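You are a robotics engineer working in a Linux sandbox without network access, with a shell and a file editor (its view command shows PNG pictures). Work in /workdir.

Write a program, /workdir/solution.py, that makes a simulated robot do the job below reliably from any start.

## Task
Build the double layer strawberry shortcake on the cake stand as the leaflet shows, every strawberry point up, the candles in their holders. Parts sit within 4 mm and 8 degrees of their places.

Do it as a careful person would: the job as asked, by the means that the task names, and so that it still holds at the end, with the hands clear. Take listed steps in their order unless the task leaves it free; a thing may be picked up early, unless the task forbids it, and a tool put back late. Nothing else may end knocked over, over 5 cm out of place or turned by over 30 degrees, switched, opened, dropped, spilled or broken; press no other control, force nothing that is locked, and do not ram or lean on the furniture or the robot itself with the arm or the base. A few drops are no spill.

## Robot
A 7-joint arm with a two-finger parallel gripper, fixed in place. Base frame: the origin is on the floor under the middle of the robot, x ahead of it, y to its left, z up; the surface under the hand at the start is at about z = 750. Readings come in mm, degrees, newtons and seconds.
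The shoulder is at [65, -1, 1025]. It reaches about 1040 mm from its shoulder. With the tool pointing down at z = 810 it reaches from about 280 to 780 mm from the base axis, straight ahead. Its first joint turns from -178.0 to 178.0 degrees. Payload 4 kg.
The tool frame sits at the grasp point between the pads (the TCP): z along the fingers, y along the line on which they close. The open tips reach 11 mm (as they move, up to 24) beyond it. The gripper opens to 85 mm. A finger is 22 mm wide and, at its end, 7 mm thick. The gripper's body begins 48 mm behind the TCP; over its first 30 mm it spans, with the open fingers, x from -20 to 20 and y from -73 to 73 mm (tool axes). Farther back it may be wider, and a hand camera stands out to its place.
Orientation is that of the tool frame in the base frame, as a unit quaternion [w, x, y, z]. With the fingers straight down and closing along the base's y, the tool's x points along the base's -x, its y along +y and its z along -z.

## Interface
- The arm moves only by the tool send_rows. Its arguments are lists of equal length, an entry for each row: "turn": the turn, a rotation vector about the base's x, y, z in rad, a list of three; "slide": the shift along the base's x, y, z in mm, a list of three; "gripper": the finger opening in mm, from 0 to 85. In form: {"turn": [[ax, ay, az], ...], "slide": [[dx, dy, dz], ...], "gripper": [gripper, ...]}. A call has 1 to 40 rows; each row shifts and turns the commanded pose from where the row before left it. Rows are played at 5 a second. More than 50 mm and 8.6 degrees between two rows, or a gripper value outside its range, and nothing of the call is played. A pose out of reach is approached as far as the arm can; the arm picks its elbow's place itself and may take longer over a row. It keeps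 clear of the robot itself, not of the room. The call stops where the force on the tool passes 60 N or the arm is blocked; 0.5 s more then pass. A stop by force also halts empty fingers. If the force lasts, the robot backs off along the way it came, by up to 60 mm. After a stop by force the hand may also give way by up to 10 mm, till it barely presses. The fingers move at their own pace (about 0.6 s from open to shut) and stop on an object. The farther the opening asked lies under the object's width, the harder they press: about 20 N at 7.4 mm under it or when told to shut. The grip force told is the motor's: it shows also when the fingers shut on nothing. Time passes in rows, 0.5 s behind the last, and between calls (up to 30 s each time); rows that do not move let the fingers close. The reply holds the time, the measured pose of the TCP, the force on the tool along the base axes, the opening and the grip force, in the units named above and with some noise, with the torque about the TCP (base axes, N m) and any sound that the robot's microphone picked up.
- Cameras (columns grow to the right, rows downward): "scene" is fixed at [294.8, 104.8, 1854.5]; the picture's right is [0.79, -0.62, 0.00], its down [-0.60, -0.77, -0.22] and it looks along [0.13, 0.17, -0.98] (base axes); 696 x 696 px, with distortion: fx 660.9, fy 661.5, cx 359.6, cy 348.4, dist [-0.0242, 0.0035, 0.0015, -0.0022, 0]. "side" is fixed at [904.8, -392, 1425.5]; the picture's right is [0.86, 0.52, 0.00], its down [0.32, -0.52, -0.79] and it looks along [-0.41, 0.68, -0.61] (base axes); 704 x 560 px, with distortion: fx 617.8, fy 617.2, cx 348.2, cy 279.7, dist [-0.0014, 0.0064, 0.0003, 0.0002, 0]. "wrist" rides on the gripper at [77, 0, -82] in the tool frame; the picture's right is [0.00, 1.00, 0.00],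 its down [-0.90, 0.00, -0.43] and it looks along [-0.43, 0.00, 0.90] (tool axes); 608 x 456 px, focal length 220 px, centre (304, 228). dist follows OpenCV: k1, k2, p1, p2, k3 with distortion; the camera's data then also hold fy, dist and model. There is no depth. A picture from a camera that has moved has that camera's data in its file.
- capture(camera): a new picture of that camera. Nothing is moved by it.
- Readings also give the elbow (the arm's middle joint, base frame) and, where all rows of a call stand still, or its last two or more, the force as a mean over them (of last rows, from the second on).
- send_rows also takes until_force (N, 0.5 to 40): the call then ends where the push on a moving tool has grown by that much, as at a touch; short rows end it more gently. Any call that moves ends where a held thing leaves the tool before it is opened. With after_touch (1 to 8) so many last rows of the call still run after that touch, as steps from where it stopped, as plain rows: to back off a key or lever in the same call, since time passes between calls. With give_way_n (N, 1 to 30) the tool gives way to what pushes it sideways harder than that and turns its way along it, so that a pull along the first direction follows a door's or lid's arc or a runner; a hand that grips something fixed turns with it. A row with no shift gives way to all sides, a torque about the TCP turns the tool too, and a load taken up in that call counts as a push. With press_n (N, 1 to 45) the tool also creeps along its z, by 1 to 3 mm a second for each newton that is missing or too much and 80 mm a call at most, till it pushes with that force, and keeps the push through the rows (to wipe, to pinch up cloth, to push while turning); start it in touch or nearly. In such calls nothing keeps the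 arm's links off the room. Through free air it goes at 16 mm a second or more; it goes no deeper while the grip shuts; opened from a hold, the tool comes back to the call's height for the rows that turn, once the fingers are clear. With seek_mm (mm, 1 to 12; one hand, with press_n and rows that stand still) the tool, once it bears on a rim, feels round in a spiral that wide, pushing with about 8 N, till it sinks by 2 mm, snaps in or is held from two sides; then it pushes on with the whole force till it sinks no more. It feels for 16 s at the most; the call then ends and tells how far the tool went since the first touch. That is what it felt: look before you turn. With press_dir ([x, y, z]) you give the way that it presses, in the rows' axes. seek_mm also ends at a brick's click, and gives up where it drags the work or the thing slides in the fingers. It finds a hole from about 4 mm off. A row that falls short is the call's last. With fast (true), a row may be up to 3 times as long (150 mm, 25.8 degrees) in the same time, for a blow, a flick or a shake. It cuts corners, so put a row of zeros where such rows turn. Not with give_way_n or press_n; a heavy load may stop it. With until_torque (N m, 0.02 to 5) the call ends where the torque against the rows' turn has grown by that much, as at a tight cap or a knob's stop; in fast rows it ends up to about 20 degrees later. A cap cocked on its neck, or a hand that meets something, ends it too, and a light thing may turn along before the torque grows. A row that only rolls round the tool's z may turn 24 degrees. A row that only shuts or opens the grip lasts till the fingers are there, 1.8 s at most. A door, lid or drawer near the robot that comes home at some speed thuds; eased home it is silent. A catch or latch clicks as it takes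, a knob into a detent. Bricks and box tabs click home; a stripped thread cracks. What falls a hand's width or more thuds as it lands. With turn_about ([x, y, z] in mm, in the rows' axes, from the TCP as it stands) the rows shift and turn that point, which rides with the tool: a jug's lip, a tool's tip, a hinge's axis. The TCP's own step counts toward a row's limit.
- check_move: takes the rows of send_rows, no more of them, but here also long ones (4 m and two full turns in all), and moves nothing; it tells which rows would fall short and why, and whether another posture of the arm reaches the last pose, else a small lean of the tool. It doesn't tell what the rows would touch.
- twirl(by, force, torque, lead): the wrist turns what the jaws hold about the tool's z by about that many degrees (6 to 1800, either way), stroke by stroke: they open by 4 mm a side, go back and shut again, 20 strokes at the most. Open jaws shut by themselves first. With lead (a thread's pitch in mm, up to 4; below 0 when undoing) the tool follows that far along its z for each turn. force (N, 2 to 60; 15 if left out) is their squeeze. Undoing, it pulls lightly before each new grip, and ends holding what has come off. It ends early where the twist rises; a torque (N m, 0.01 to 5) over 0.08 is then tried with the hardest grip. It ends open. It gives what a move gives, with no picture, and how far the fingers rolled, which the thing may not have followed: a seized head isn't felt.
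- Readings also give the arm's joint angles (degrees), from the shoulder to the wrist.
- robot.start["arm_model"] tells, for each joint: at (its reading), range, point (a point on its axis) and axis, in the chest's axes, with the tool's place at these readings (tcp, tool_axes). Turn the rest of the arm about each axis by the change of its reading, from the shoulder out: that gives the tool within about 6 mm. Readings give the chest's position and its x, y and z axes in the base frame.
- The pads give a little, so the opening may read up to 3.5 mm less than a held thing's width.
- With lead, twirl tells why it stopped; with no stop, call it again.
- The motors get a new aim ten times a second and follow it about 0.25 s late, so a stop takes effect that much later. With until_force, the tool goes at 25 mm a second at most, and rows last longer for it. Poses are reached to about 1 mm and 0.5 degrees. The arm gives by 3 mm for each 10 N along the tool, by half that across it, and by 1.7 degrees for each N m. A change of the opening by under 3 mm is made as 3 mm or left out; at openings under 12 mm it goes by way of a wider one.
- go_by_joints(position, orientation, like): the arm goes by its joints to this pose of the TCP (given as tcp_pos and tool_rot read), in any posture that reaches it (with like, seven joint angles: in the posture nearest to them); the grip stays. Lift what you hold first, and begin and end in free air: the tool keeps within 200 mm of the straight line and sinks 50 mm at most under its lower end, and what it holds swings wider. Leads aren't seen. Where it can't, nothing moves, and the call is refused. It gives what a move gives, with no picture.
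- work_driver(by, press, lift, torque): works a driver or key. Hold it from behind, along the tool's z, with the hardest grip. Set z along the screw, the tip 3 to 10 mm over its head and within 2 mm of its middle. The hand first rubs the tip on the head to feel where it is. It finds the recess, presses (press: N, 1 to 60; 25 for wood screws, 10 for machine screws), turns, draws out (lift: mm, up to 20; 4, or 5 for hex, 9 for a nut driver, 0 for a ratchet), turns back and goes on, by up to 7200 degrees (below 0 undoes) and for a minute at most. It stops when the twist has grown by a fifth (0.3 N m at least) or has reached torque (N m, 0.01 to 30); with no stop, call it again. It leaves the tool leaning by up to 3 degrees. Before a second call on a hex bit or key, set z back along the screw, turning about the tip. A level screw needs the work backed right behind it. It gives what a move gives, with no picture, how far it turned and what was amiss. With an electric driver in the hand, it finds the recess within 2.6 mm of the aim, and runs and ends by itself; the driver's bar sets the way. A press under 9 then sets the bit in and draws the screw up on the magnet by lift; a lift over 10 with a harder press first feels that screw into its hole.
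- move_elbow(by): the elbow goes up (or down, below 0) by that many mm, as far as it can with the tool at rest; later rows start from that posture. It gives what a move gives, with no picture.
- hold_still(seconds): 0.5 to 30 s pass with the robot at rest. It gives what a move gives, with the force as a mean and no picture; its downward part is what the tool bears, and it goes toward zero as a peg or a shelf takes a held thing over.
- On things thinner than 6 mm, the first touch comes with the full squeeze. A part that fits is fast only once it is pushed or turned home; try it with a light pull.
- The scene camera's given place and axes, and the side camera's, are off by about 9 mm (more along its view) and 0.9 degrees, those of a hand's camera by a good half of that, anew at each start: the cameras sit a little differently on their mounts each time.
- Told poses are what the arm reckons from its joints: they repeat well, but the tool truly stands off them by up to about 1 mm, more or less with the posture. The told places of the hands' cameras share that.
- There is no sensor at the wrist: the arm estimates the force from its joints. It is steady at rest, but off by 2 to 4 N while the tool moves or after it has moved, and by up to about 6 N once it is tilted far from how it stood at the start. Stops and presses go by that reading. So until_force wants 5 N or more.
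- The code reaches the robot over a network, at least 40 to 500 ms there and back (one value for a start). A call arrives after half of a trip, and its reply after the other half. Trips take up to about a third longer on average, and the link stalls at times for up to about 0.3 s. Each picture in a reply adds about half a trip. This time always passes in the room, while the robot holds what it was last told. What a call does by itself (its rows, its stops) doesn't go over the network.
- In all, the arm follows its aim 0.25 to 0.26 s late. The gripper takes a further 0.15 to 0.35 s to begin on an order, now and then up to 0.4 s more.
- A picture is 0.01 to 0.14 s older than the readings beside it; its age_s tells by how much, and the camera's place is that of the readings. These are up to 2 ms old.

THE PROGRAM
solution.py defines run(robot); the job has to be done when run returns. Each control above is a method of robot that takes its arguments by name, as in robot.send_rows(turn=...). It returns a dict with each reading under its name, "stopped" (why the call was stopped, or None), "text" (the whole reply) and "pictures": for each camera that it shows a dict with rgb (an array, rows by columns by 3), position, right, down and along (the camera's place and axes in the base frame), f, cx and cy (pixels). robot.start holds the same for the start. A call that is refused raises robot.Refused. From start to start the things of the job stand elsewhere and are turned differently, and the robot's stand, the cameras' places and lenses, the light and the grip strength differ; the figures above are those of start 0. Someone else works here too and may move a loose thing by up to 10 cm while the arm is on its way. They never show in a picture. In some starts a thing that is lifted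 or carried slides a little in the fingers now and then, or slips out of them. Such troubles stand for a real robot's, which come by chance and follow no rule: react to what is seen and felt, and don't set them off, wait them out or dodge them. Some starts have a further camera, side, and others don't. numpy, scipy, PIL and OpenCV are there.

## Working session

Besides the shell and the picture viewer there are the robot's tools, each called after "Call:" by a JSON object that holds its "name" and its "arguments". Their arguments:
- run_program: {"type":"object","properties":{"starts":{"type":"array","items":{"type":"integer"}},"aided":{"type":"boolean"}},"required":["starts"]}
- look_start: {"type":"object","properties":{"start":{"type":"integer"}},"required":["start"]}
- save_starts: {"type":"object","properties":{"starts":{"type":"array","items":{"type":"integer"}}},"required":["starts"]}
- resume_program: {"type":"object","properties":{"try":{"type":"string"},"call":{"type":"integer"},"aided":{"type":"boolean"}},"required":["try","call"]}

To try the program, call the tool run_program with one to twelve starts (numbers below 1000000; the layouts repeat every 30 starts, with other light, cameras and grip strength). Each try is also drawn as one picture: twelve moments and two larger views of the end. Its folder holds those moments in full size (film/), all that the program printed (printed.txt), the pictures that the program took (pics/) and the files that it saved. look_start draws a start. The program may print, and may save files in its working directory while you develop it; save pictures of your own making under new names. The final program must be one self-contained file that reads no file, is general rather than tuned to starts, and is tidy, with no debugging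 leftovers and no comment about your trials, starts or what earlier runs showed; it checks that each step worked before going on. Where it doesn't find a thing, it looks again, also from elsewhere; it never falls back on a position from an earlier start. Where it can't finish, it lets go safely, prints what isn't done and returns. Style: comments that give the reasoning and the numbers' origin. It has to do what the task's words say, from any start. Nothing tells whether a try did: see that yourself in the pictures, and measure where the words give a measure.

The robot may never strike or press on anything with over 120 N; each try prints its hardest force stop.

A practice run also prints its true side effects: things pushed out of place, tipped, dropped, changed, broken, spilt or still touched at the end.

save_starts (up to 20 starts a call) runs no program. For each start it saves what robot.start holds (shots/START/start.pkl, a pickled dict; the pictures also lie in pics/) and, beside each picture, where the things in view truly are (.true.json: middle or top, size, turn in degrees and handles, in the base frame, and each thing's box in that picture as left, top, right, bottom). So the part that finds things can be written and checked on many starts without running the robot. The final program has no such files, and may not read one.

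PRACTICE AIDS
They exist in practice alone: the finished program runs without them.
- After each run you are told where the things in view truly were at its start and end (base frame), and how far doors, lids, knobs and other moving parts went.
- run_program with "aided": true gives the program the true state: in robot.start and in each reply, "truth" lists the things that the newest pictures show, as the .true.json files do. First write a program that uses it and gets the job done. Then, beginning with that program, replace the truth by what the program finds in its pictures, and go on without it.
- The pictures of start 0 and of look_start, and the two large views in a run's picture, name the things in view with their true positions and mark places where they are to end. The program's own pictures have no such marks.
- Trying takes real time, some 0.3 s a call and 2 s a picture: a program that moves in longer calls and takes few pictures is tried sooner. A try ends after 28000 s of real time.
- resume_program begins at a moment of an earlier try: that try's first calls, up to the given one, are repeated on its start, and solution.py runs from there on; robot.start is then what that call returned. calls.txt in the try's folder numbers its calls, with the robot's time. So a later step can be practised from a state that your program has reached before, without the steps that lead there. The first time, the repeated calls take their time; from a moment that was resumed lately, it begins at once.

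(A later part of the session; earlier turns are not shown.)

```bash
cd /workdir; ls; cat mk.sh; cat src/p1_geometry.py src/p2_kit.py src/p3_vision.py
```

```text
dev
mk.sh
old
pics
runs
shots
solution.py
src
src_old2
src_old3
start0
view
#!/bin/bash
# ./mk.sh [dev [experiment]]
cd /workdir; cat src/p[0-9]_*.py > solution.py
if [ -n "$1" ]; then cat dev/wrap.py >> solution.py; fi
if [ -n "$2" ]; then cat dev/$2.py >> solution.py; fi
python -c "import ast;exec(open('solution.py').read())"
import contextlib
import itertools
from collections import namedtuple

import cv2
import numpy as np
from scipy import ndimage
from scipy.optimize import least_squares
from scipy.spatial.transform import Rotation

# ---------------------------------------------------------------------------------------------
# Geometry. Lengths are in mm, angles in degrees, forces in N, all in the base frame.
# ---------------------------------------------------------------------------------------------

UP = np.array([0., 0., 1.])
Pose = namedtuple('Pose', 'pos rot')


def flat(azimuth, length=1.):
    """The level vector of this direction and length."""
    return length * np.array([np.cos(np.radians(azimuth)), np.sin(np.radians(azimuth)), 0.])


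def azimuth_of(vector):
    return np.degrees(np.arctan2(vector[1], vector[0]))


def wrap(angle, period=360.):
    return (angle + period / 2) % period - period / 2


def at(point, z):
    """The point, moved to the height z."""
    return np.array([point[0], point[1], z], float)


def apart(a, b):
    """The distance of two points as seen from above."""
    return float(np.hypot(a[0] - b[0], a[1] - b[1]))


def spin(axis, angle):
    return Rotation.from_rotvec(np.radians(angle) * np.asarray(axis, float)).as_matrix()


def standing(pos, yaw=0.):
    return Pose(np.array(pos, float), spin(UP, yaw))


def pointed(pos, axis):
    """A pose of a round thing whose own z lies along `axis`."""
    return Pose(pos, spin(flat(azimuth_of(axis) + 90), np.degrees(np.arctan2(np.hypot(*axis[:2]), axis[2]))))


def yaw_of(pose):
    return azimuth_of(pose.rot[:, 0])


def tilt_of(pose):
    return np.degrees(np.arccos(np.clip(pose.rot[2, 2], -1, 1)))


def placed(pose, points):
    """Points of a body's own frame, for the body at this pose."""
    return pose.pos + np.asarray(points, float) @ pose.rot.T


def chain(outer, inner):
    return Pose(placed(outer, inner.pos), outer.rot @ inner.rot)


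def inverse(pose):
    return Pose(-pose.pos @ pose.rot, pose.rot.T)


def turned(pose, rot, pivot):
    return Pose(pivot + rot @ (pose.pos - pivot), rot @ pose.rot)


def shifted(pose, by):
    return Pose(pose.pos + by, pose.rot)


def between(start, end, share):
    turn = Rotation.from_matrix(end.rot @ start.rot.T).as_rotvec(degrees=True)
    return Pose(start.pos + (end.pos - start.pos) * share, spin(turn, share) @ start.rot)


def varied(pose, change):
    """The pose, shifted by change[:3] and turned by change[3:] along and about its own axes."""
    return chain(pose, Pose(change[:3], spin(change[3:], 1.)))


# ---------------------------------------------------------------------------------------------
# The kit. Sizes were measured in calibrated hand-camera pictures and by touch. Where a thing
# stands, and how high the board lies, is never assumed: that is looked up in every run.
# ---------------------------------------------------------------------------------------------

STAND_RADIUS = 122.7
RIM_HEIGHT = 28.7         # the stand's rim, above the board
DISH_HEIGHT = 24.2        # the floor of its dish, above the board
TIN_RADIUS = 62.          # each layer waits on an upturned tin that stands loose on the board
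TIN_HEIGHT = 28.
LAYER_RADIUS = 97.5
LAYER_THICKNESS = 38.     # a layer's frame sits in the middle of its upper face
PEAK_HEIGHT = 32.6        # the cream peaks of the bottom layer, which carry the top layer
HOLDER_HEIGHT = 14.2
BERRY_WIDTH = 27.4
CANDLE_FOOT = 9.          # above the board, while the candle stands in its socket
SOCKET_DEPTH = 13.        # so much of it is hidden there, and again in its holder

PEAKS = [flat(22.5 + 45 * k, 80.) for k in range(8)]
GAPS = [flat(45 * k, 76.) for k in range(8)]          # the lower berries go between the peaks
RINGS = [flat(60 * k, 72.) for k in range(6)]         # the upper ones into rings of cream
HOLDERS = [flat(90 + 120 * k, 27.) for k in range(3)]

# A shape is a list of convex parts. `contrast` is the mix of red, green and blue that is higher
# inside the part's outline than outside it, or None where the light decides which side is darker.
Part = namedtuple('Part', 'cloud contrast')


def lathe(profile, contrast, centre=np.zeros(3), steps=36):
    """A round part, from its (height, radius) pairs."""
    angles = np.linspace(0, 360, steps, endpoint=False)
    return Part(np.array([centre + flat(a, r) + z * UP for z, r in profile for a in angles]), contrast)


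STAND = [lathe([(RIM_HEIGHT, STAND_RADIUS)], (-1, 0, 1), steps=120)]
BOTTOM = ([lathe([(3.4, 15.5), (30.4, 10.2)], None, 1.007 * peak) for peak in PEAKS]
          + [lathe([(10., 37.3)], None, steps=60)])   # the mound of cream in the middle
HOLDER_PARTS = ([lathe([(HOLDER_HEIGHT, 4.3)], (-1, -1, 0), holder) for holder in HOLDERS]
                + [lathe([(0, 7.7), (HOLDER_HEIGHT, 7.7)], (0, 1, -1.2), holder) for holder in HOLDERS])
RING_PARTS = [[lathe([(4.8, 14.4)], (-1, -1, -1), ring), lathe([(5.6, 20.6)], (1, 1, 1), ring)] for ring in RINGS]
TOP = HOLDER_PARTS + sum(RING_PARTS, [])
BERRY = [lathe([(-1.2, 5.9), (.8, 8.5), (2.3, 10.6), (3.8, 12.1), (6, 13.2), (8.2, 13.6), (11, 13.7), (13.5, 13.3),
                (16, 12.5), (19.6, 11), (23.7, 8.8), (26.5, 6.8), (28.9, 4.6)], (.6, -1, 0))]
# A candle's frame sits at its foot. Besides the whole of it, there is what stands out of a socket
# or holder, and what stands out of the fingers.
CANDLE = [lathe([(0, 2.), (3, 3.8), (65.5, 3.8), (68.5, 2.)], (1, -2, 1), steps=24)]
CANDLE_TOP = [lathe([(SOCKET_DEPTH, 3.85), (65.5, 3.8), (68.5, 2.)], (1, -2, 1), steps=24)]
CANDLE_END = [lathe([(0, 2.), (3, 3.8), (28, 3.8)], (1, -2, 1), steps=24)]

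# What a layer is nudged by: its knobs, their width, and how high above the layer the tips meet them.
# The friction radius follows from how far pushes of known length turn it.
Knobs = namedtuple('Knobs', 'spots width height friction_radius')
BY_PEAKS = Knobs(PEAKS, 26.5, 8., 82.)
BY_HOLDERS = Knobs(HOLDERS, 15.4, 6., 59.)


class Layer:
    """A sponge layer, and where it was last seen. It serves wherever a pose does."""

    def __init__(self, shape, period, places, knobs):
        self.shape = shape
        self.period = period    # it looks the same after a turn by so much
        self.places = places    # of its berries
        self.knobs = knobs
        self.pos = self.rot = None
        self.tin = None         # the middle of its tin's upper face
        self.touched = False    # until it is, it lies right over that tin

    @property
    def pose(self):
        return Pose(self.pos, self.rot)

    def note(self, pose):
        self.pos, self.rot = pose
        if not self.touched:
            self.tin = self.pos - LAYER_THICKNESS * UP

    def deform(self, strain):
        """From now on, all that is on the layer is taken to be moved by this matrix."""
        self.shape = [Part(part.cloud @ strain, part.contrast) for part in self.shape]
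        self.places = [place @ strain for place in self.places]
        self.knobs = self.knobs._replace(spots=[spot @ strain for spot in self.knobs.spots])


class View:
    """A picture and its camera. `mount` corrects the told camera pose, in the camera's axes."""

    def __init__(self, picture, mount=np.zeros(6)):
        axes = np.column_stack([picture['right'], picture['down'], picture['along']])
        self.told = Pose(np.array(picture['position'], float), Rotation.from_matrix(axes).as_matrix())
        self.camera = varied(self.told, mount)
        self.focal = np.array([picture['f'], picture.get('fy', picture['f'])])
        # The told centre counts from the corner of the first pixel, arrays from its middle.
        self.centre = np.array([picture['cx'], picture['cy']]) - .5
        self.rgb = cv2.GaussianBlur(picture['rgb'].astype(np.float32), (0, 0), .7)
        # Ratios of colours are differences of logarithms; the offset calms the grain in the dark.
        self.log = np.log(self.rgb + 10)

    def project(self, points, camera=None):
        camera = self.camera if camera is None else camera
        local = (points - camera.pos) @ camera.rot
        return local[..., :2] / np.maximum(local[..., 2:], 1.) * self.focal + self.centre

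    def ray(self, pixel):
        return self.camera.rot @ np.append((pixel - self.centre) / self.focal, 1.)

    def on_level(self, pixel, z):
        ray = self.ray(pixel)
        return self.camera.pos + ray * (z - self.camera.pos[2]) / ray[2]

    def shows(self, pixels, margin=2):
        size = np.array(self.rgb.shape[1::-1])
        return np.all((pixels >= margin) & (pixels < size - 1 - margin), axis=-1)


def sample(image, pixels):
    """The image's values at an array (rows, columns, 2) of pixels."""
    return cv2.remap(image, pixels.astype(np.float32), None, cv2.INTER_LINEAR, borderMode=cv2.BORDER_REPLICATE)


def outline(view, part, pose):
    """Evenly spread points on a part's outline, in the body's frame, and their outward normals in the picture."""
    pixels = view.project(placed(pose, part.cloud))
    corner = cv2.convexHull(pixels.astype(np.float32), returnPoints=False).ravel()
    corner = np.append(corner, corner[0])
    sides = np.diff(pixels[corner], axis=0)
    length = np.linalg.norm(sides, axis=1) + 1e-9
    ends = np.cumsum(length)
    along = np.linspace(0, ends[-1], int(np.clip(ends[-1] / 2.5, 20, 160)), endpoint=False)
    k = np.searchsorted(ends, along)
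    rest = ((ends[k] - along) / length[k])[:, None]
    points = part.cloud[corner[k]] * rest + part.cloud[corner[k + 1]] * (1 - rest)
    return points, sides[k, ::-1] * [1, -1] / length[k, None]


Edges = namedtuple('Edges', 'view points normals pixels weights')


def find_edges(view, shape, pose, reach):
    """For each point of the outline, the strongest step of colour within `reach` pixels across it."""
    offsets = np.arange(-reach - 1, reach + 1.01, .5)
    middles = offsets[1:-1]
    found = []
    for part in shape:
        points, normals = outline(view, part, pose)
        pixels = view.project(placed(pose, points))
        profile = sample(view.rgb, pixels[:, None] + normals[:, None] * offsets[:, None])
        step = profile[:, :-2] - profile[:, 2:]
        step = np.linalg.norm(step, axis=2) if part.contrast is None else np.maximum(step @ part.contrast, 1e-6)
        best = middles[np.argmax(step * np.exp(-.5 * (middles / reach) ** 2), axis=1)]
        step = step * (abs(middles - best[:, None]) <= 1.5)
        height = step.max(axis=1)
        crest = np.maximum(step - .5 * height[:, None], 0) + 1e-9
        # Faint steps count less; 3 grey levels a pixel is about the cameras' grain.
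        weights = np.minimum(height / max(np.median(height), 3.), 1.) * view.shows(pixels)
        found.append((points, normals, pixels + normals * (crest @ middles / crest.sum(axis=1))[:, None], weights))
    return Edges(view, *map(np.concatenate, zip(*found)))


def edge_gaps(edges, pose, camera=None):
    """How many pixels each found edge lies inside the body's outline."""
    return ((edges.view.project(placed(pose, edges.points), camera) - edges.pixels) * edges.normals).sum(axis=1)


def fit(views, shape, pose, free, reaches=(6, 3, 2)):
    """Moves a shape's outline onto the edges in the pictures. `free` lists the entries of `varied`
    that may change. Returns the pose and the share of the outline that then lies on an edge."""
    basis = np.eye(6)[list(free)]
    for reach in reaches:
        found = [find_edges(view, shape, pose, reach) for view in views]
        weights = np.concatenate([edges.weights for edges in found])

        def gaps(x):
            return np.concatenate([edge_gaps(edges, varied(pose, x @ basis)) for edges in found])

        # The faint pull toward no change keeps a freedom that the pictures do not show at rest.
        x = least_squares(lambda x: np.append(weights * gaps(x), .02 * x), np.zeros(len(basis)),
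                          loss='cauchy', f_scale=reach / 4, max_nfev=15).x
        share = np.mean(weights * (abs(gaps(x)) < 1))
        pose = varied(pose, x @ basis)
    return pose, share


def blobs(mask, least):
    """The pixels of each patch of the mask that has at least so many."""
    labels, _ = ndimage.label(ndimage.binary_fill_holes(mask))
    found = []
    for k, box in enumerate(ndimage.find_objects(labels)):
        rows, columns = np.nonzero(labels[box] == k + 1)
        if len(rows) >= least:
            found.append(np.column_stack([columns + box[1].start, rows + box[0].start]))
    return found


def find_discs(view, mix, z, radius, around, span, hidden=.25):
    """Level discs whose `mix` of log colours is higher than that of their surroundings, the clearest
    first, as (contrast, centre). The contrast must hold all the way round but for the `hidden`
    share, which the corners of the leaflet and the links of the arm do not manage."""
    cell = 4
    steps = np.arange(-span - radius, span + radius, cell)
    grid = np.dstack([*np.meshgrid(steps + around[0], steps + around[1]), np.full((len(steps),) * 2, z)])
    pixels = view.project(grid)
    plan = ndimage.gaussian_filter(sample(view.log @ np.float32(mix), pixels), 1.)

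    def beside(angle, distance):
        return np.roll(plan, -np.round(flat(angle, distance / cell)[1::-1]).astype(int), axis=(0, 1))

    falls = [beside(a, radius - 12) - beside(a, radius + 12) for a in range(0, 360, 15)]
    score = np.quantile(falls, hidden, axis=0) + .1 * np.mean(falls, axis=0)
    score *= view.shows(pixels) & (np.linalg.norm(grid[..., :2] - around[:2], axis=2) < span)
    peaks = (score == ndimage.maximum_filter(score, int(2 * radius / cell))) & (score > .1)
    return sorted(zip(score[peaks], grid[peaks]), key=lambda disc: -disc[0])


def fit_layer(view, layer, z):
    """Fits a layer that lies level at this height, within 2 cm of where it was and turned any way.
    Returns its pose, and by how many standard deviations that beats the other poses tried."""
    slopes = np.dstack([cv2.Sobel(view.log, -1, *order) for order in ((1, 0), (0, 1))])
    edginess = ndimage.gaussian_filter(np.sqrt(np.linalg.norm(slopes, axis=2)), 1.)
    edginess -= ndimage.gaussian_filter(edginess, 5.)
    steps = np.arange(-21, 22, 3.)
    shifts = np.array([[x, y, 0] for x in steps for y in steps])
    poses = [standing(at(layer.pos, z), yaw_of(layer) + turn) for turn in np.arange(-layer.period / 2, layer.period / 2, 2.5)]
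    outlines = [placed(pose, np.concatenate([outline(view, part, pose)[0] for part in layer.shape])) for pose in poses]
    scores = np.array([sample(edginess, view.project(points + shifts[:, None])).mean(axis=1) for points in outlines])
    turn, shift = np.unravel_index(scores.argmax(), scores.shape)
    pose, _ = fit([view], layer.shape, shifted(poses[turn], shifts[shift]), (0, 1, 5), (4, 3, 2, 2))
    return pose, (scores.max() - scores.mean()) / scores.std()


def fit_holders(view, top):
    """The top layer's pose by its holders alone, for work on them from close by."""
    return fit([view], top.shape[:len(HOLDER_PARTS)], top.pose, (0, 1), (4, 2))[0]


def strain_of(view, top):
    """A pinch can leave the whole sponge a few percent narrower, which takes the rings out of their
    circle. Returns that as a matrix. Up to 0.7 % is what a layer that was never touched seems to have."""
    rings = np.array([placed(chain(inverse(top), fit([view], parts, top.pose, (0, 1))[0]), ring)[:2]
                      for ring, parts in zip(RINGS, RING_PARTS)])
    _, (wide, narrow), axes = np.linalg.svd(np.linalg.lstsq(np.array(RINGS)[:, :2], rings, rcond=None)[0])
    across = at(axes[1], 0)
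    return np.eye(3) - max(1 - narrow / wide - .007, 0) * np.outer(across, across)


def pinkness(view):
    """log(R B / G G): about 0 for wood, cream and steel, 0.5 to 0.9 for the candles, over 1 for the
    berries and under -0.6 for the holders. The median takes out the camera's colour cast."""
    pink = view.log @ np.float32([1, -2, 1])
    return pink - np.median(pink)


def red_mask(view):
    """Berries are the only things both pinker than a candle and twice as red as blue."""
    red = (pinkness(view) > .6) & (view.log[..., 0] - view.log[..., 2] > .75)
    return ndimage.binary_opening(ndimage.binary_fill_holes(red), iterations=2)


def pink_mask(view):
    pink = (pinkness(view) > .35) & (view.log[..., 0] - view.log[..., 2] < .9) & (view.rgb[..., 0] > 60)
    return pink & ~ndimage.binary_dilation(red_mask(view), iterations=4)


def covered(view, shape, spots):
    """The pixels of things that stand at these spots, with a margin of three."""
    mask = np.zeros(view.rgb.shape[:2], np.uint8)
    for spot in spots:
        pixels = view.project(spot + shape[0].cloud)
        if view.shows(pixels).any():
            cv2.fillConvexPoly(mask, cv2.convexHull(np.clip(pixels, -2000, 2000).round().astype(np.int32)), 1)
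    return ndimage.binary_dilation(mask, iterations=3)


def crossing(views, patches):
    """The point that is nearest to the rays through the middles of the patches."""
    rays = [view.ray(patch.mean(axis=0)) for view, patch in zip(views, patches)]
    across = [np.eye(3) - np.outer(ray, ray) / (ray @ ray) for ray in rays]
    return np.linalg.solve(sum(across), sum(a @ view.camera.pos for a, view in zip(across, views)))


def fit_stray_berry(views, patches):
    """Tries the berry standing, lying in eight directions and upside down, and keeps the best fit.
    Its outline is nearly round from any side, so a close call goes to standing, as most do."""
    middle = crossing(views, patches)
    axes = [UP, -UP] + [flat(azimuth) for azimuth in range(0, 360, 45)]
    return max((fit(views, BERRY, pointed(middle - 13 * axis, axis), range(5), (5, 3, 2, 2)) for axis in axes),
               key=lambda fitted: fitted[1] + .07 * (tilt_of(fitted[0]) < 12))


def fit_stray_candle(views, patches):
    """The candle lies in the plane through each camera and the long axis of its patch. Its ends are
    shaped alike, so the wick has to tell which is the top."""
    planes = []
    for view, patch in zip(views, patches):
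        middle = patch.mean(axis=0)
        _, spread, axes = np.linalg.svd(patch - middle, full_matrices=False)
        planes.append(np.cross(view.ray(middle), view.ray(middle + axes[0] * (spread[0] - spread[1]))))
    axis = np.linalg.svd(planes)[2][-1]
    middle = crossing(views, patches)
    # Where an end is hidden, the middle of the patch is not that of the candle.
    pose, share = max((fit(views, CANDLE, pointed(middle - half * axis, axis), range(5)) for half in (34, 24, 44)),
                      key=lambda fitted: fitted[1])

    def wick(candle):   # how much the line 2 to 6 mm beyond the top differs from both its sides
        total = 0.
        for view in views:
            pixels = view.project(placed(candle, np.outer(np.linspace(70.5, 74.5, 9), UP)))
            along = pixels[-1] - pixels[0]
            across = 2.5 * along[::-1] * [1, -1] / (np.linalg.norm(along) + 1e-9)
            left, line, right = sample(view.log, np.array([pixels - across, pixels, pixels + across])).mean(axis=2)
            total += np.sqrt(np.maximum((line - left) * (line - right), 0)).mean()
        return total

    return max(pose, pointed(placed(pose, 68.5 * UP), -pose.rot[:, 2]), key=wick), share


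# `area` is the least that counts as such a thing in a picture, in square mm: a third of a berry,
# and a fifth of a candle. `radius` is the height of its middle when it lies.
Kind = namedtuple('Kind', 'name shape mask area radius fit')
BERRIES = Kind('berry', BERRY, red_mask, 210., 13., fit_stray_berry)
CANDLES = Kind('candle', CANDLE, pink_mask, 100., 4., fit_stray_candle)


def calibrate(views, board):
    """Finds how the hand camera sits on its mount, from berries that stand on the board and were seen
    from many sides. Returns that and the berries' places."""
    spots, sightings = [], []
    for view in views:
        for patch in blobs(red_mask(view), 50):
            spot = at(view.on_level(patch.mean(axis=0), board + 13), board)
            pose, share = fit([view], BERRY, standing(spot), (0, 1, 2), (4, 2))
            if share > .7 and view.shows(patch, 4).all() and abs(pose.pos[2] - board) < 40:
                # The berries stand 7 cm apart, and the uncorrected camera errs by less than 3 cm.
                if all(apart(spot, other) > 30 for other in spots):
                    spots.append(spot)
                k = np.argmin([apart(spot, other) for other in spots])
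                sightings.append((k, find_edges(view, BERRY, pose, 2)))
    if len(sightings) < 2 * len(spots) or len(spots) < 6:
        return None

    def gaps(x):
        return np.concatenate([edges.weights * edge_gaps(edges, standing(at(x[6 + 2 * k:], board)),
                                                         varied(edges.view.told, x[:6])) for k, edges in sightings])

    x = np.append(np.zeros(6), np.array(spots)[:, :2])
    for loss in ('soft_l1', 'cauchy'):   # the second one lets go of a berry that was moved meanwhile
        x = least_squares(gaps, x, loss=loss, f_scale=.5, x_scale='jac', max_nfev=40).x
    if np.median(abs(gaps(x))) > .5:
        return None
    return x[:6], [at(spot, board) for spot in x[6:].reshape(-1, 2)]
```

```bash
cd /workdir; cat src/p4_hand.py src/p5_bench.py
```

```text
# ---------------------------------------------------------------------------------------------
# The arm
# ---------------------------------------------------------------------------------------------

SHOULDER = np.array([60., 0., 1025.])
CAMERA = np.array([77., 0., -82.])   # the hand camera, in the tool frame
TIP = 23.5                           # nearly shut fingers reach so far beyond the TCP


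class Trouble(Exception):
    """A step did not work."""


class Dropped(Trouble):
    """What was held has left the fingers."""


def pointing(azimuth, lean=0.):
    """Tool axes with the fingers down and the camera toward `azimuth`; `lean` swings the tips that way."""
    return spin(flat(azimuth - 90), lean) @ np.column_stack([flat(azimuth), flat(azimuth - 90), -UP])


def facing(azimuth, point, period=180.):
    """Of the azimuths that are a period apart, the one that points most nearly away from the robot."""
    return azimuth_of(point) + wrap(azimuth - azimuth_of(point), period)


def camera_at(point, azimuth, lean):
    """The tool pose that puts the hand camera at this point."""
    rot = pointing(azimuth, lean)
    return Pose(point - rot @ CAMERA, rot)


def backed(pose, by):
    """The tool pose, drawn back along its fingers."""
    return shifted(pose, -by * pose.rot[:, 2])


def twist_of(pose):
    """How far the last joint is turned from facing outward. It ends at half a turn."""
    return wrap(azimuth_of(pose.rot[:, 1]) + 90 - azimuth_of(pose.pos))


def reachable(pose):
    """The tool pose, drawn toward the robot as far as need be. By the arm's model the wrist is
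    310 mm behind the TCP, and gets 735 mm from the shoulder."""
    arm = backed(pose, 310).pos - SHOULDER
    beyond = np.hypot(*arm[:2]) - np.sqrt(max(733 ** 2 - arm[2] ** 2, 0))
    return shifted(pose, flat(azimuth_of(arm), -max(beyond, 0)))


def in_reach(pose):
    return abs(twist_of(pose)) < 150 and apart(reachable(pose).pos, pose.pos) == 0


def hand_points(opening):
    """Points on the outside of the hand, in the tool frame: the pads, the knuckles, the body with
    the wrist behind it, and the camera. The task gives the first three; the rest is generous."""
    half = opening / 2
    pads = [(x, side * y, z) for x in (-11, -4, 4, 11) for y in (half, half + 7) for z in (TIP, 12, 0, -12) for side in (1, -1)]
    knuckles = [(x, side * (half + y), z) for x in (-18, -6, 6, 18) for y, z in ((18, -16), (31, -30), (31, -48), (15, -48), (0, -48))
                for side in (1, -1)]
    body = [flat(a, 46) - depth * UP for a in range(0, 360, 20) for depth in range(78, 260, 20)]
    camera = [CAMERA + (x, y, z) for x in (-20, 0, 20) for y in (-30, -15, 0, 15, 30) for z in (-25, 10)]
    return np.vstack([pads, knuckles, body, camera])


def ease(rows):
    """The share of a move that is done after each row, starting and ending gently."""
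    return (1 - np.cos(np.linspace(0, np.pi, rows + 1)[1:])) / 2


def line(start, end, speed=170.):
    """A pose for each row of a straight move; at most 34 mm and 7.6 degrees a row, under the robot's limits."""
    turn = np.degrees(Rotation.from_matrix(end.rot @ start.rot.T).magnitude())
    seconds = max(np.linalg.norm(end.pos - start.pos) / speed, turn / 38) * np.pi / 2
    return [between(start, end, share) for share in ease(int(5 * seconds) + 1)]


def hop(start, end):
    """The rows of a quick move that rises 20 mm above its higher end, crosses over and comes down.
    The three parts overlap, which saves time and keeps what is held from swinging."""
    rows = max(12, len(line(start, Pose(at(end.pos, start.pos[2]), end.rot), 210.)))
    across = [between(start, end, share) for share in np.pad(ease(rows), (3, 1), constant_values=(0, 1))]
    first, last = start.pos[2], end.pos[2]
    top = max(first, last) + 20
    heights = np.concatenate([first + (top - first) * ease(7), np.full(rows - 7, top), top + (last - top) * ease(4)])
    return [Pose(at(row.pos, z), row.rot) for row, z in zip(across, heights)]


class Hand:
    def __init__(self, robot):
        self.robot = robot
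        self.readings = robot.start
        self.opening = 85.             # the order that goes with every row
        self.load = np.zeros((0, 3))   # while a thing is held: points on its outside, in the tool frame,
        self.confirm = None            # and a function that tells whether it still is

    @property
    def pose(self):
        w, x, y, z = self.readings['tool_rot']
        return Pose(np.array(self.readings['tcp_pos'], float), Rotation.from_quat([x, y, z, w]).as_matrix())

    @property
    def width(self):
        return self.readings['width']

    @property
    def squeeze(self):
        return self.readings['grip_force']

    def holds(self):
        """Empty fingers read up to 0.2 N, or the motor's full force once they are shut."""
        return self.squeeze > .25 and self.width > 3

    def wait(self, seconds):
        self.readings = self.robot.hold_still(seconds=seconds)

    def mean_squeeze(self, count):
        """The grip force scatters by 0.3 N, so it is read several times, half a second apart."""
        forces = [self.squeeze]
        while len(forces) < count:
            self.wait(.5)
            forces.append(self.squeeze)
        return np.mean(forces)

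    def grip(self, opening, rows=2):
        self.opening = float(opening)
        still = [[0., 0., 0.]] * rows
        self.readings = self.robot.send_rows(turn=still, slide=still, gripper=[self.opening] * rows)

    def carry(self, load=(), confirm=None):
        self.load, self.confirm = np.reshape(load, (-1, 3)), confirm or self.holds

    def forget(self):
        self.load, self.confirm = np.zeros((0, 3)), None

    def release(self, opening):
        self.forget()
        self.grip(opening, 3)

    def follow(self, poses, **options):
        """Plays the poses as rows. Returns False where a touch that was asked for ended them."""
        # The last row is repeated, as the arm follows a quarter of a second late.
        poses = [reachable(pose) for pose in poses + poses[-1:] * 2]
        end = poses[-1]
        while poses:
            steps = list(zip([self.pose] + poses, poses[:40]))
            self.readings = self.robot.send_rows(
                turn=[Rotation.from_matrix(b.rot @ a.rot.T).as_rotvec().tolist() for a, b in steps],
                slide=[(b.pos - a.pos).tolist() for a, b in steps], gripper=[self.opening] * len(steps), **options)
            done, stopped = len(steps), self.readings['stopped']
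            if stopped and 'left the tool' in stopped:
                # A soft thing that settles in the grip sets this stop off too: then go on from the nearest row.
                self.wait(.5)
                done = 1 + np.argmin([np.linalg.norm(b.pos - self.pose.pos) + 100 * np.linalg.norm(b.rot - self.pose.rot)
                                      for _, b in steps])
            elif stopped and options:
                return False
            elif stopped:
                raise Trouble(f'the arm was stopped ({stopped})')
            if self.confirm and (stopped or not self.holds()) and not self.confirm():
                self.forget()
                raise Dropped('what was held slipped out of the fingers')
            poses = poses[done:]
            if poses and (stopped or np.linalg.norm(poses[0].pos - self.pose.pos) > 48):
                poses[:1] = line(self.pose, poses[0])   # the arm first catches up with its rows
        if np.linalg.norm(self.pose.pos - end.pos) > 10:
            raise Trouble('a place is out of reach')
        return True

    def move(self, pose, speed=170., **options):
        return self.follow(line(self.pose, pose, speed), **options)

    def rise(self, by, speed=100.):
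        self.move(shifted(self.pose, by * UP), speed)

    def settle(self, pose):
        """A move ends up to 1 mm off, but the reading is good to 0.1 mm, so the rest can be made up."""
        for _ in range(3):
            if np.linalg.norm(self.pose.pos - pose.pos) < .3:
                break
            self.move(pose, 30.)

    def way_to(self, pose):
        """The rows of a straight move. A long turn goes by way of facing outward, as the last joint must.
        Before or after a deep lean the turn is made with the fingers down, or the wrist would flip over."""
        start = self.pose
        twists = np.linspace(twist_of(start), twist_of(pose), 3)
        if abs(tilt_of(pose) - tilt_of(start)) < 50:
            twists = twists[1:2] if np.ptp(twists) > 140 else []
        middle = (start.pos + pose.pos) / 2
        stops = [start] + [Pose(middle, pointing(azimuth_of(middle) + twist)) for twist in twists] + [pose]
        return [row for a, b in zip(stops, stops[1:]) for row in line(a, b)]

    def flipped(self):
        """A wrist that has flipped over leaves the last joint too little travel."""
        return abs(self.readings['joint angles'][4]) > 90

    def swing(self, pose):
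        """Goes by the joints, into the elbow-up posture from which the whole board is in reach."""
        x, y, z, w = Rotation.from_matrix(pose.rot).as_quat()
        self.readings = self.robot.go_by_joints(position=pose.pos.tolist(), orientation=[w, x, y, z],
                                                like=[float(azimuth_of(pose.pos)), 20, 0, 90, 0, 70, 0])


# ---------------------------------------------------------------------------------------------
# Where things are, and how the hand gets about between them
# ---------------------------------------------------------------------------------------------

TABLE = 750.     # as the task gives it, roughly; only the first looks rest on it
LEAFLET = 165.   # its foot stands so far behind the middle of the stand, and it leans back by 30 degrees


class Bench:
    def __init__(self, robot):
        self.robot = robot
        self.hand = Hand(robot)
        self.mount = np.zeros(6)
        self.board = TABLE + 10
        self.stand = None        # its pose, as last seen
        self.bottom = Layer(BOTTOM, 45, GAPS, BY_PEAKS)
        self.top = Layer(TOP, 120, RINGS, BY_HOLDERS)
        self.heading = 0.        # the direction of the row in which the kit is laid out
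        self.behind = np.zeros(3)   # across that row, toward the leaflet
        self.headway = 110.      # whatever is not known yet stays under this height above the board
        self.loose = {'berry': [], 'candle': []}     # feet of those that stand ready to be taken
        self.fixed = {'berry': [], 'candle': []}     # feet of those that stand in view on the cake
        self.dismissed = []      # spots that held nothing when looked at closely
        self.strength = None     # the gripper's full force

    # ----- getting about -----

    def floors(self):
        """What things can rest on, as upright cylinders: the middle of the top, and the radius."""
        floors = [(at(self.stand.pos, self.board + DISH_HEIGHT), STAND_RADIUS)]
        for layer in (self.bottom, self.top):
            floors += [(layer.tin, TIN_RADIUS), (layer.pos, LAYER_RADIUS)]
        return floors

    def posts(self):
        """All that the hand could run into, in the same form."""
        posts = self.floors() + [(at(self.stand.pos, self.board + RIM_HEIGHT), STAND_RADIUS), (self.bottom.pos + 25 * UP, 38.)]
        posts += [(placed(self.bottom, peak + height * UP), radius) for peak in PEAKS for height, radius in ((12, 15.5), (PEAK_HEIGHT, 13))]
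        posts += [(placed(self.top, ring + 5.6 * UP), 20.6) for ring in RINGS]
        posts += [(placed(self.top, holder + HOLDER_HEIGHT * UP), 7.7) for holder in HOLDERS]
        posts += [(foot + 30 * UP, BERRY_WIDTH / 2) for foot in self.loose['berry'] + self.fixed['berry']]
        posts += [(foot + 77 * UP, 5.) for foot in self.loose['candle'] + self.fixed['candle']]
        if self.behind.any():   # the leaflet, as a flight of steps that are nearly straight
            posts += [(self.stand.pos + (LEAFLET + .57 * height + 3000) * self.behind + (height + 30) * UP, 3000.)
                      for height in range(0, 270, 30)]
        return posts

    def headroom(self, poses, points, margin, blankets=()):
        """For each tool pose, how far the points are above all that lies under them or within `margin` beside them."""
        tops, radii = map(np.array, zip(*self.posts(), *blankets))
        rooms = []
        for pose in poses:
            world = placed(pose, points)
            under = np.linalg.norm(world[:, None, :2] - tops[:, :2], axis=2) < radii + margin
            rooms.append(np.min(world[:, 2] - np.where(under, tops[:, 2], self.board).max(axis=1)))
        return np.array(rooms)

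    def withdraw(self):
        """Takes the empty hand up over everything, the leaflet included, and into its usual posture."""
        hand = self.hand
        with contextlib.suppress(Trouble):
            hand.move(Pose(at(hand.pose.pos, max(hand.pose.pos[2], self.board + 330)), hand.pose.rot))
        if hand.flipped() and hand.pose.pos[2] > self.board + 250:
            hand.swing(reachable(Pose(hand.pose.pos, pointing(azimuth_of(hand.pose.pos)))))

    def travel(self, pose, opening=None):
        """Goes to the pose, or to as far above it as is clear by 12 mm, with the fingers at this opening.
        The way stays low, so that a thing that slips out does not fall far."""
        hand = self.hand
        if hand.flipped() and not hand.confirm:
            self.withdraw()
        opening = hand.opening if opening is None else opening
        way = [hand.pose] + hand.way_to(pose)
        blankets = [(self.stand.pos + self.headway * UP, 2000.), (self.bottom.pos + PEAK_HEIGHT * UP, LAYER_RADIUS),
                    (self.top.pos + HOLDER_HEIGHT * UP, LAYER_RADIUS)]
        points = np.vstack([hand_points(opening), hand_points(hand.opening), hand.load])
        for _ in range(2):   # once more, as a row that is raised may have to come nearer, over something else
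            spots = np.array([row.pos for row in way])
            clear = spots[:, 2] - self.headroom(way, points, 15., blankets) + 12
            # It climbs at 45 degrees and is up 25 mm early, since the arm cuts corners.
            gone = np.append(0, np.cumsum(np.linalg.norm(np.diff(spots[:, :2], axis=0), axis=1)))
            heights = np.max(clear - np.maximum(abs(gone[:, None] - gone) - 25, 0), axis=1)
            way = [reachable(Pose(at(row.pos, max(row.pos[2], height)), row.rot)) for row, height in zip(way, heights)]
        if way[0].pos[2] > hand.pose.pos[2] + 3:
            way[:1] = line(hand.pose, way[0], 120.)
        hand.opening = opening
        hand.follow(way)

    # ----- looking -----

    def look(self):
        return View(self.robot.capture(camera='wrist')['pictures']['wrist'], self.mount)

    def look_down(self, point, height=205., lean=10.):
        """From 205 mm up a layer fills the part of the picture that the open fingers leave free."""
        self.travel(camera_at(point + height * UP, azimuth_of(point), lean), None if self.hand.confirm else 85.)
        return self.look()

    def lookouts(self):
        """Views from high above that together cover the board and all sides of the cake."""
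        for along, behind in ((0, -110), (-250, -70), (250, -70), (-170, 100), (170, 100), (0, -220)):
            yield self.look_down(self.stand.pos + flat(self.heading, along) + behind * self.behind, 350., 14.)

    def rims(self, view, around, span=150, hidden=.25):
        """Roughly where the picture shows the stand, by its blue rim: a list of one place or none."""
        discs = find_discs(view, (-1, 0, 1), self.board + RIM_HEIGHT, STAND_RADIUS, around, span, hidden)
        # The rim's contrast with the board is about 0.6.
        return [at(centre, self.board) for contrast, centre in discs[:1] if contrast > .3]

    def stand_guesses(self):
        """Rough places of the stand: by the fixed cameras, and where the arm hides it, by the hand's."""
        for picture in self.robot.start['pictures'].values():
            yield from self.rims(View(picture), np.zeros(3), 900)
        for turn in (0, 45, -45, 90, -90):
            azimuth = azimuth_of(self.robot.start['tcp_pos']) + turn
            self.hand.swing(camera_at(flat(azimuth, 560) + (TABLE + 450) * UP, azimuth, 15))
            yield from self.rims(self.look(), np.zeros(3), 900)

    def overview(self):
        """Finds the stand and the two layers, roughly, from high above. Returns the picture."""
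        for guess in self.stand_guesses():
            # From a little nearer than the stand, the berries in front of it are clear of the fingers.
            azimuth = azimuth_of(guess)
            self.hand.swing(camera_at(at(guess - flat(azimuth, 70), TABLE + 440), azimuth, 15))
            self.hand.wait(.5)
            view = self.look()
            for stand in self.rims(view, guess):
                discs = find_discs(view, (0, 0, 1), self.board + TIN_HEIGHT + LAYER_THICKNESS, LAYER_RADIUS, guess, 450)
                layers = [centre for _, centre in discs if apart(centre, stand) > 200][:2]
                if len(layers) == 2:
                    # Only the top layer has yellow holders near its middle.
                    around = np.array([[7 * UP + flat(a, r) for a in range(0, 360, 5)] for r in range(15, 45, 3)])
                    layers.sort(key=lambda centre: sample(pinkness(view), view.project(centre + around)).min())
                    self.stand = standing(stand)
                    self.top.note(standing(layers[0]))
                    self.bottom.note(standing(layers[1]))
                    return view
        raise Trouble('the stand and the two layers were not found')

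    def feel_height(self):
        """Pictures tell heights only to 2 mm, too little for a pinch that ends 2 mm above the sponge.
        So the shut fingers touch the empty dish; shutting them also shows the gripper's full force."""
        hand = self.hand
        for _ in range(3):
            dish = Pose(self.stand.pos + (DISH_HEIGHT + TIP) * UP, pointing(azimuth_of(self.stand.pos)))
            self.travel(shifted(dish, 120 * UP), 0.)
            hand.move(shifted(dish, 25 * UP))
            self.strength = hand.squeeze
            touched = not hand.move(shifted(dish, -30 * UP), 8., until_force=6)
            board = hand.pose.pos[2] - TIP - DISH_HEIGHT
            hand.rise(110)
            # Had the stand been moved meanwhile, the touch may have been on its rim.
            for stand in self.rims(self.look_down(self.stand.pos, 330.), self.stand.pos):
                self.stand = standing(stand)
                if touched and apart(stand, dish.pos) < 70:
                    self.board = board
                    return
        raise Trouble('the dish of the stand was not felt')

    def calibrate_camera(self, overview):
        """The told camera pose is off by several mm, more than a ring or a holder forgives. The
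        berries beside each layer serve as targets. Returns the pictures."""
        spots = [overview.on_level(patch.mean(axis=0), self.board + 13) for patch in blobs(red_mask(overview), 50)]
        # Those printed on the leaflet seem to lie far behind the stand.
        spots = [spot for spot in spots
                 if apart(spot, self.stand.pos) < 500 and apart(spot, np.zeros(2)) < apart(self.stand.pos, np.zeros(2)) + 100]
        if not spots:
            raise Trouble('no berries were found')
        views = [overview]
        for layer, poses in ((self.bottom, ((0, 28), (-80, -12), (80, 20))), (self.top, ((80, -12), (0, 0), (-80, 20)))) * 2:
            group = np.mean(sorted(spots, key=lambda spot: apart(spot, layer.pos))[:7], axis=0)
            for twist, lean in poses:
                azimuth = azimuth_of(group) + twist
                self.travel(camera_at(group - 235 * pointing(azimuth, lean - 14)[:, 2], azimuth, lean), 85.)
                views.append(self.look())
            found = len(views) > 6 and calibrate(views, self.board)
            if found:
                self.mount, self.loose['berry'] = found
                for view in views:
                    view.camera = varied(view.told, self.mount)
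                return views
        raise Trouble('the hand camera could not be calibrated')

    def find_stand(self):
        for height in (270., 270., 360.):
            view = self.look_down(at(self.stand.pos, self.board), height)
            for stand in self.rims(view, self.stand.pos, hidden=.45):   # a layer may lie across the rim
                moved = apart(stand, self.stand.pos)
                self.stand, share = fit([view], STAND, standing(stand), (0, 1), (10, 4, 2))
                if share > .4 and moved < 30:
                    return
        raise Trouble('the stand was not found')

    def find_layer(self, layer, *levels):
        """Notes the pose of a layer that lies level at one of these heights, and returns the picture.
        Where it is not just where it was, looks round for it."""
        for height in (205., 205., 300., 205.):
            # At the edge of its reach the arm has to lean outward.
            view = self.look_down(at(layer.pos, levels[0]), height, 18. if apart(layer.pos, np.zeros(2)) > 720 else 10.)
            pose, lead = max((fit_layer(view, layer, z) for z in levels), key=lambda fitted: fitted[1])
            if lead > 7:   # the best of thousands of wrong poses has 4 to 6; a bare layer 9 to 22
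                layer.note(pose)
                return view
            for _, centre in find_discs(view, (0, 0, 1), levels[0], LAYER_RADIUS, layer.pos, 130)[:1]:
                layer.note(Pose(centre, layer.rot))
        raise Trouble('a sponge layer was not found lying level')

    def approach(self, layer, pose, opening=None):
        """Brings the tool to a pose just over a layer, and returns a picture from there. If that does
        not show the layer where it was, it is looked up anew, and the hand follows it."""
        self.travel(pose, opening)
        view, before = self.look(), layer.pos
        if apart(fit_layer(view, layer, before[2])[0].pos, before) < 4:
            return view
        self.find_layer(layer, before[2])
        by = layer.pos - before
        if apart(before, self.stand.pos) < 25:   # it went with the stand, and so did all else on it
            self.stand = shifted(self.stand, by)
            self.fixed = {name: [foot + by for foot in feet] for name, feet in self.fixed.items()}
            if layer is self.top:
                self.bottom.note(shifted(self.bottom, by))
        self.travel(shifted(pose, by), opening)
        return self.look()

    def survey(self):
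        overview = self.overview()
        self.feel_height()
        views = self.calibrate_camera(overview)
        on_tin = self.board + TIN_HEIGHT + LAYER_THICKNESS
        self.find_layer(self.top, on_tin)
        self.find_stand()
        self.find_layer(self.bottom, on_tin)
        self.heading = azimuth_of(self.top.pos - self.bottom.pos)
        self.behind = flat(facing(self.heading + 90, self.stand.pos))
        self.find_candles(views)
        if len(self.loose['candle']) < len(HOLDERS):
            self.find_candles(self.lookouts())
        if len(self.loose['candle']) >= len(HOLDERS):
            self.headway = 30.   # now only a berry can turn up where none was
        # The berries beside the bottom layer go first: that frees the way to its tin.
        self.loose['berry'].sort(key=lambda spot: -apart(spot, self.top.pos))

    # ----- things that are not where they should be -----

    def unknown(self, view, kind):
        """The patches of this kind's colour that no known thing accounts for."""
        known = covered(view, kind.shape, self.loose[kind.name] + self.fixed[kind.name])
        return blobs(kind.mask(view) & ~known, 25)

    def on_bench(self, spot):
        return apart(spot, self.stand.pos) < 550 and (spot - self.stand.pos) @ self.behind < LEAFLET

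    def find_candles(self, views):
        """Notes the candles that stand in their sockets."""
        foot = self.board + CANDLE_FOOT
        for view in views:
            for patch in self.unknown(view, CANDLES):
                # The middle of what shows of such a candle is 41 mm above its foot.
                candle, share = fit([view], CANDLE_TOP, standing(at(view.on_level(patch.mean(axis=0), foot + 41), foot)), (0, 1), (4, 2))
                if share > .7 and self.on_bench(candle.pos) and all(apart(candle.pos, other) > 20 for other in self.loose['candle']):
                    self.loose['candle'].append(candle.pos)
            if len(self.loose['candle']) >= len(HOLDERS):
                return

    def sightings(self, view, kind):
        """Where the unknown things of this kind lie that the picture shows."""
        spots = []
        for patch in self.unknown(view, kind):
            pixel = patch.mean(axis=0)
            hits = [view.on_level(pixel, top[2] + kind.radius) for top, _ in self.floors()]
            hits = [hit for hit, (top, radius) in zip(hits, self.floors()) if apart(hit, top) < radius]
            spot = max(hits + [view.on_level(pixel, self.board + kind.radius)], key=lambda hit: hit[2])
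            x, y, depth = (spot - view.camera.pos) @ view.camera.rot
            area = len(patch) * (depth / view.focal[0]) ** 2 * depth / np.linalg.norm([x, y, depth])
            if area > kind.area and self.on_bench(spot) and sum(apart(spot, other) < 25 for other in self.dismissed) < 2:
                spots.append(spot)
        return spots

    def inspect(self, kind, spot):
        """The pose of a thing that may lie any way, from views on three sides of it, or None."""
        for turn in (0, 60):
            azimuth = azimuth_of(spot) + turn
            views, patches = [], []
            for ahead, aside in ((-25, 110), (65, 0), (-25, -110)):
                self.travel(camera_at(spot + flat(azimuth, ahead) + flat(azimuth + 90, aside) + 160 * UP, azimuth, 5), 60.)
                view = self.look()
                misses = [(apart(view.on_level(patch.mean(axis=0), spot[2]), spot), patch) for patch in self.unknown(view, kind)]
                near = [patch for miss, patch in misses if miss < 60]
                if near:
                    views.append(view)
                    patches.append(max(near, key=len))
            if len(views) > 1:
                pose, share = kind.fit(views, patches)
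                if share > .5:
                    return pose
        self.dismissed.append(spot)
        return None

    def find_stray(self, kind):
        """Looks for a thing that fell or was moved: from here first, then from all round. Returns its pose, or None."""
        for view in itertools.chain([self.look()], self.lookouts()):
            for spot in self.sightings(view, kind):
                pose = self.inspect(kind, spot)
                if pose is not None:
                    return pose
        return None
```

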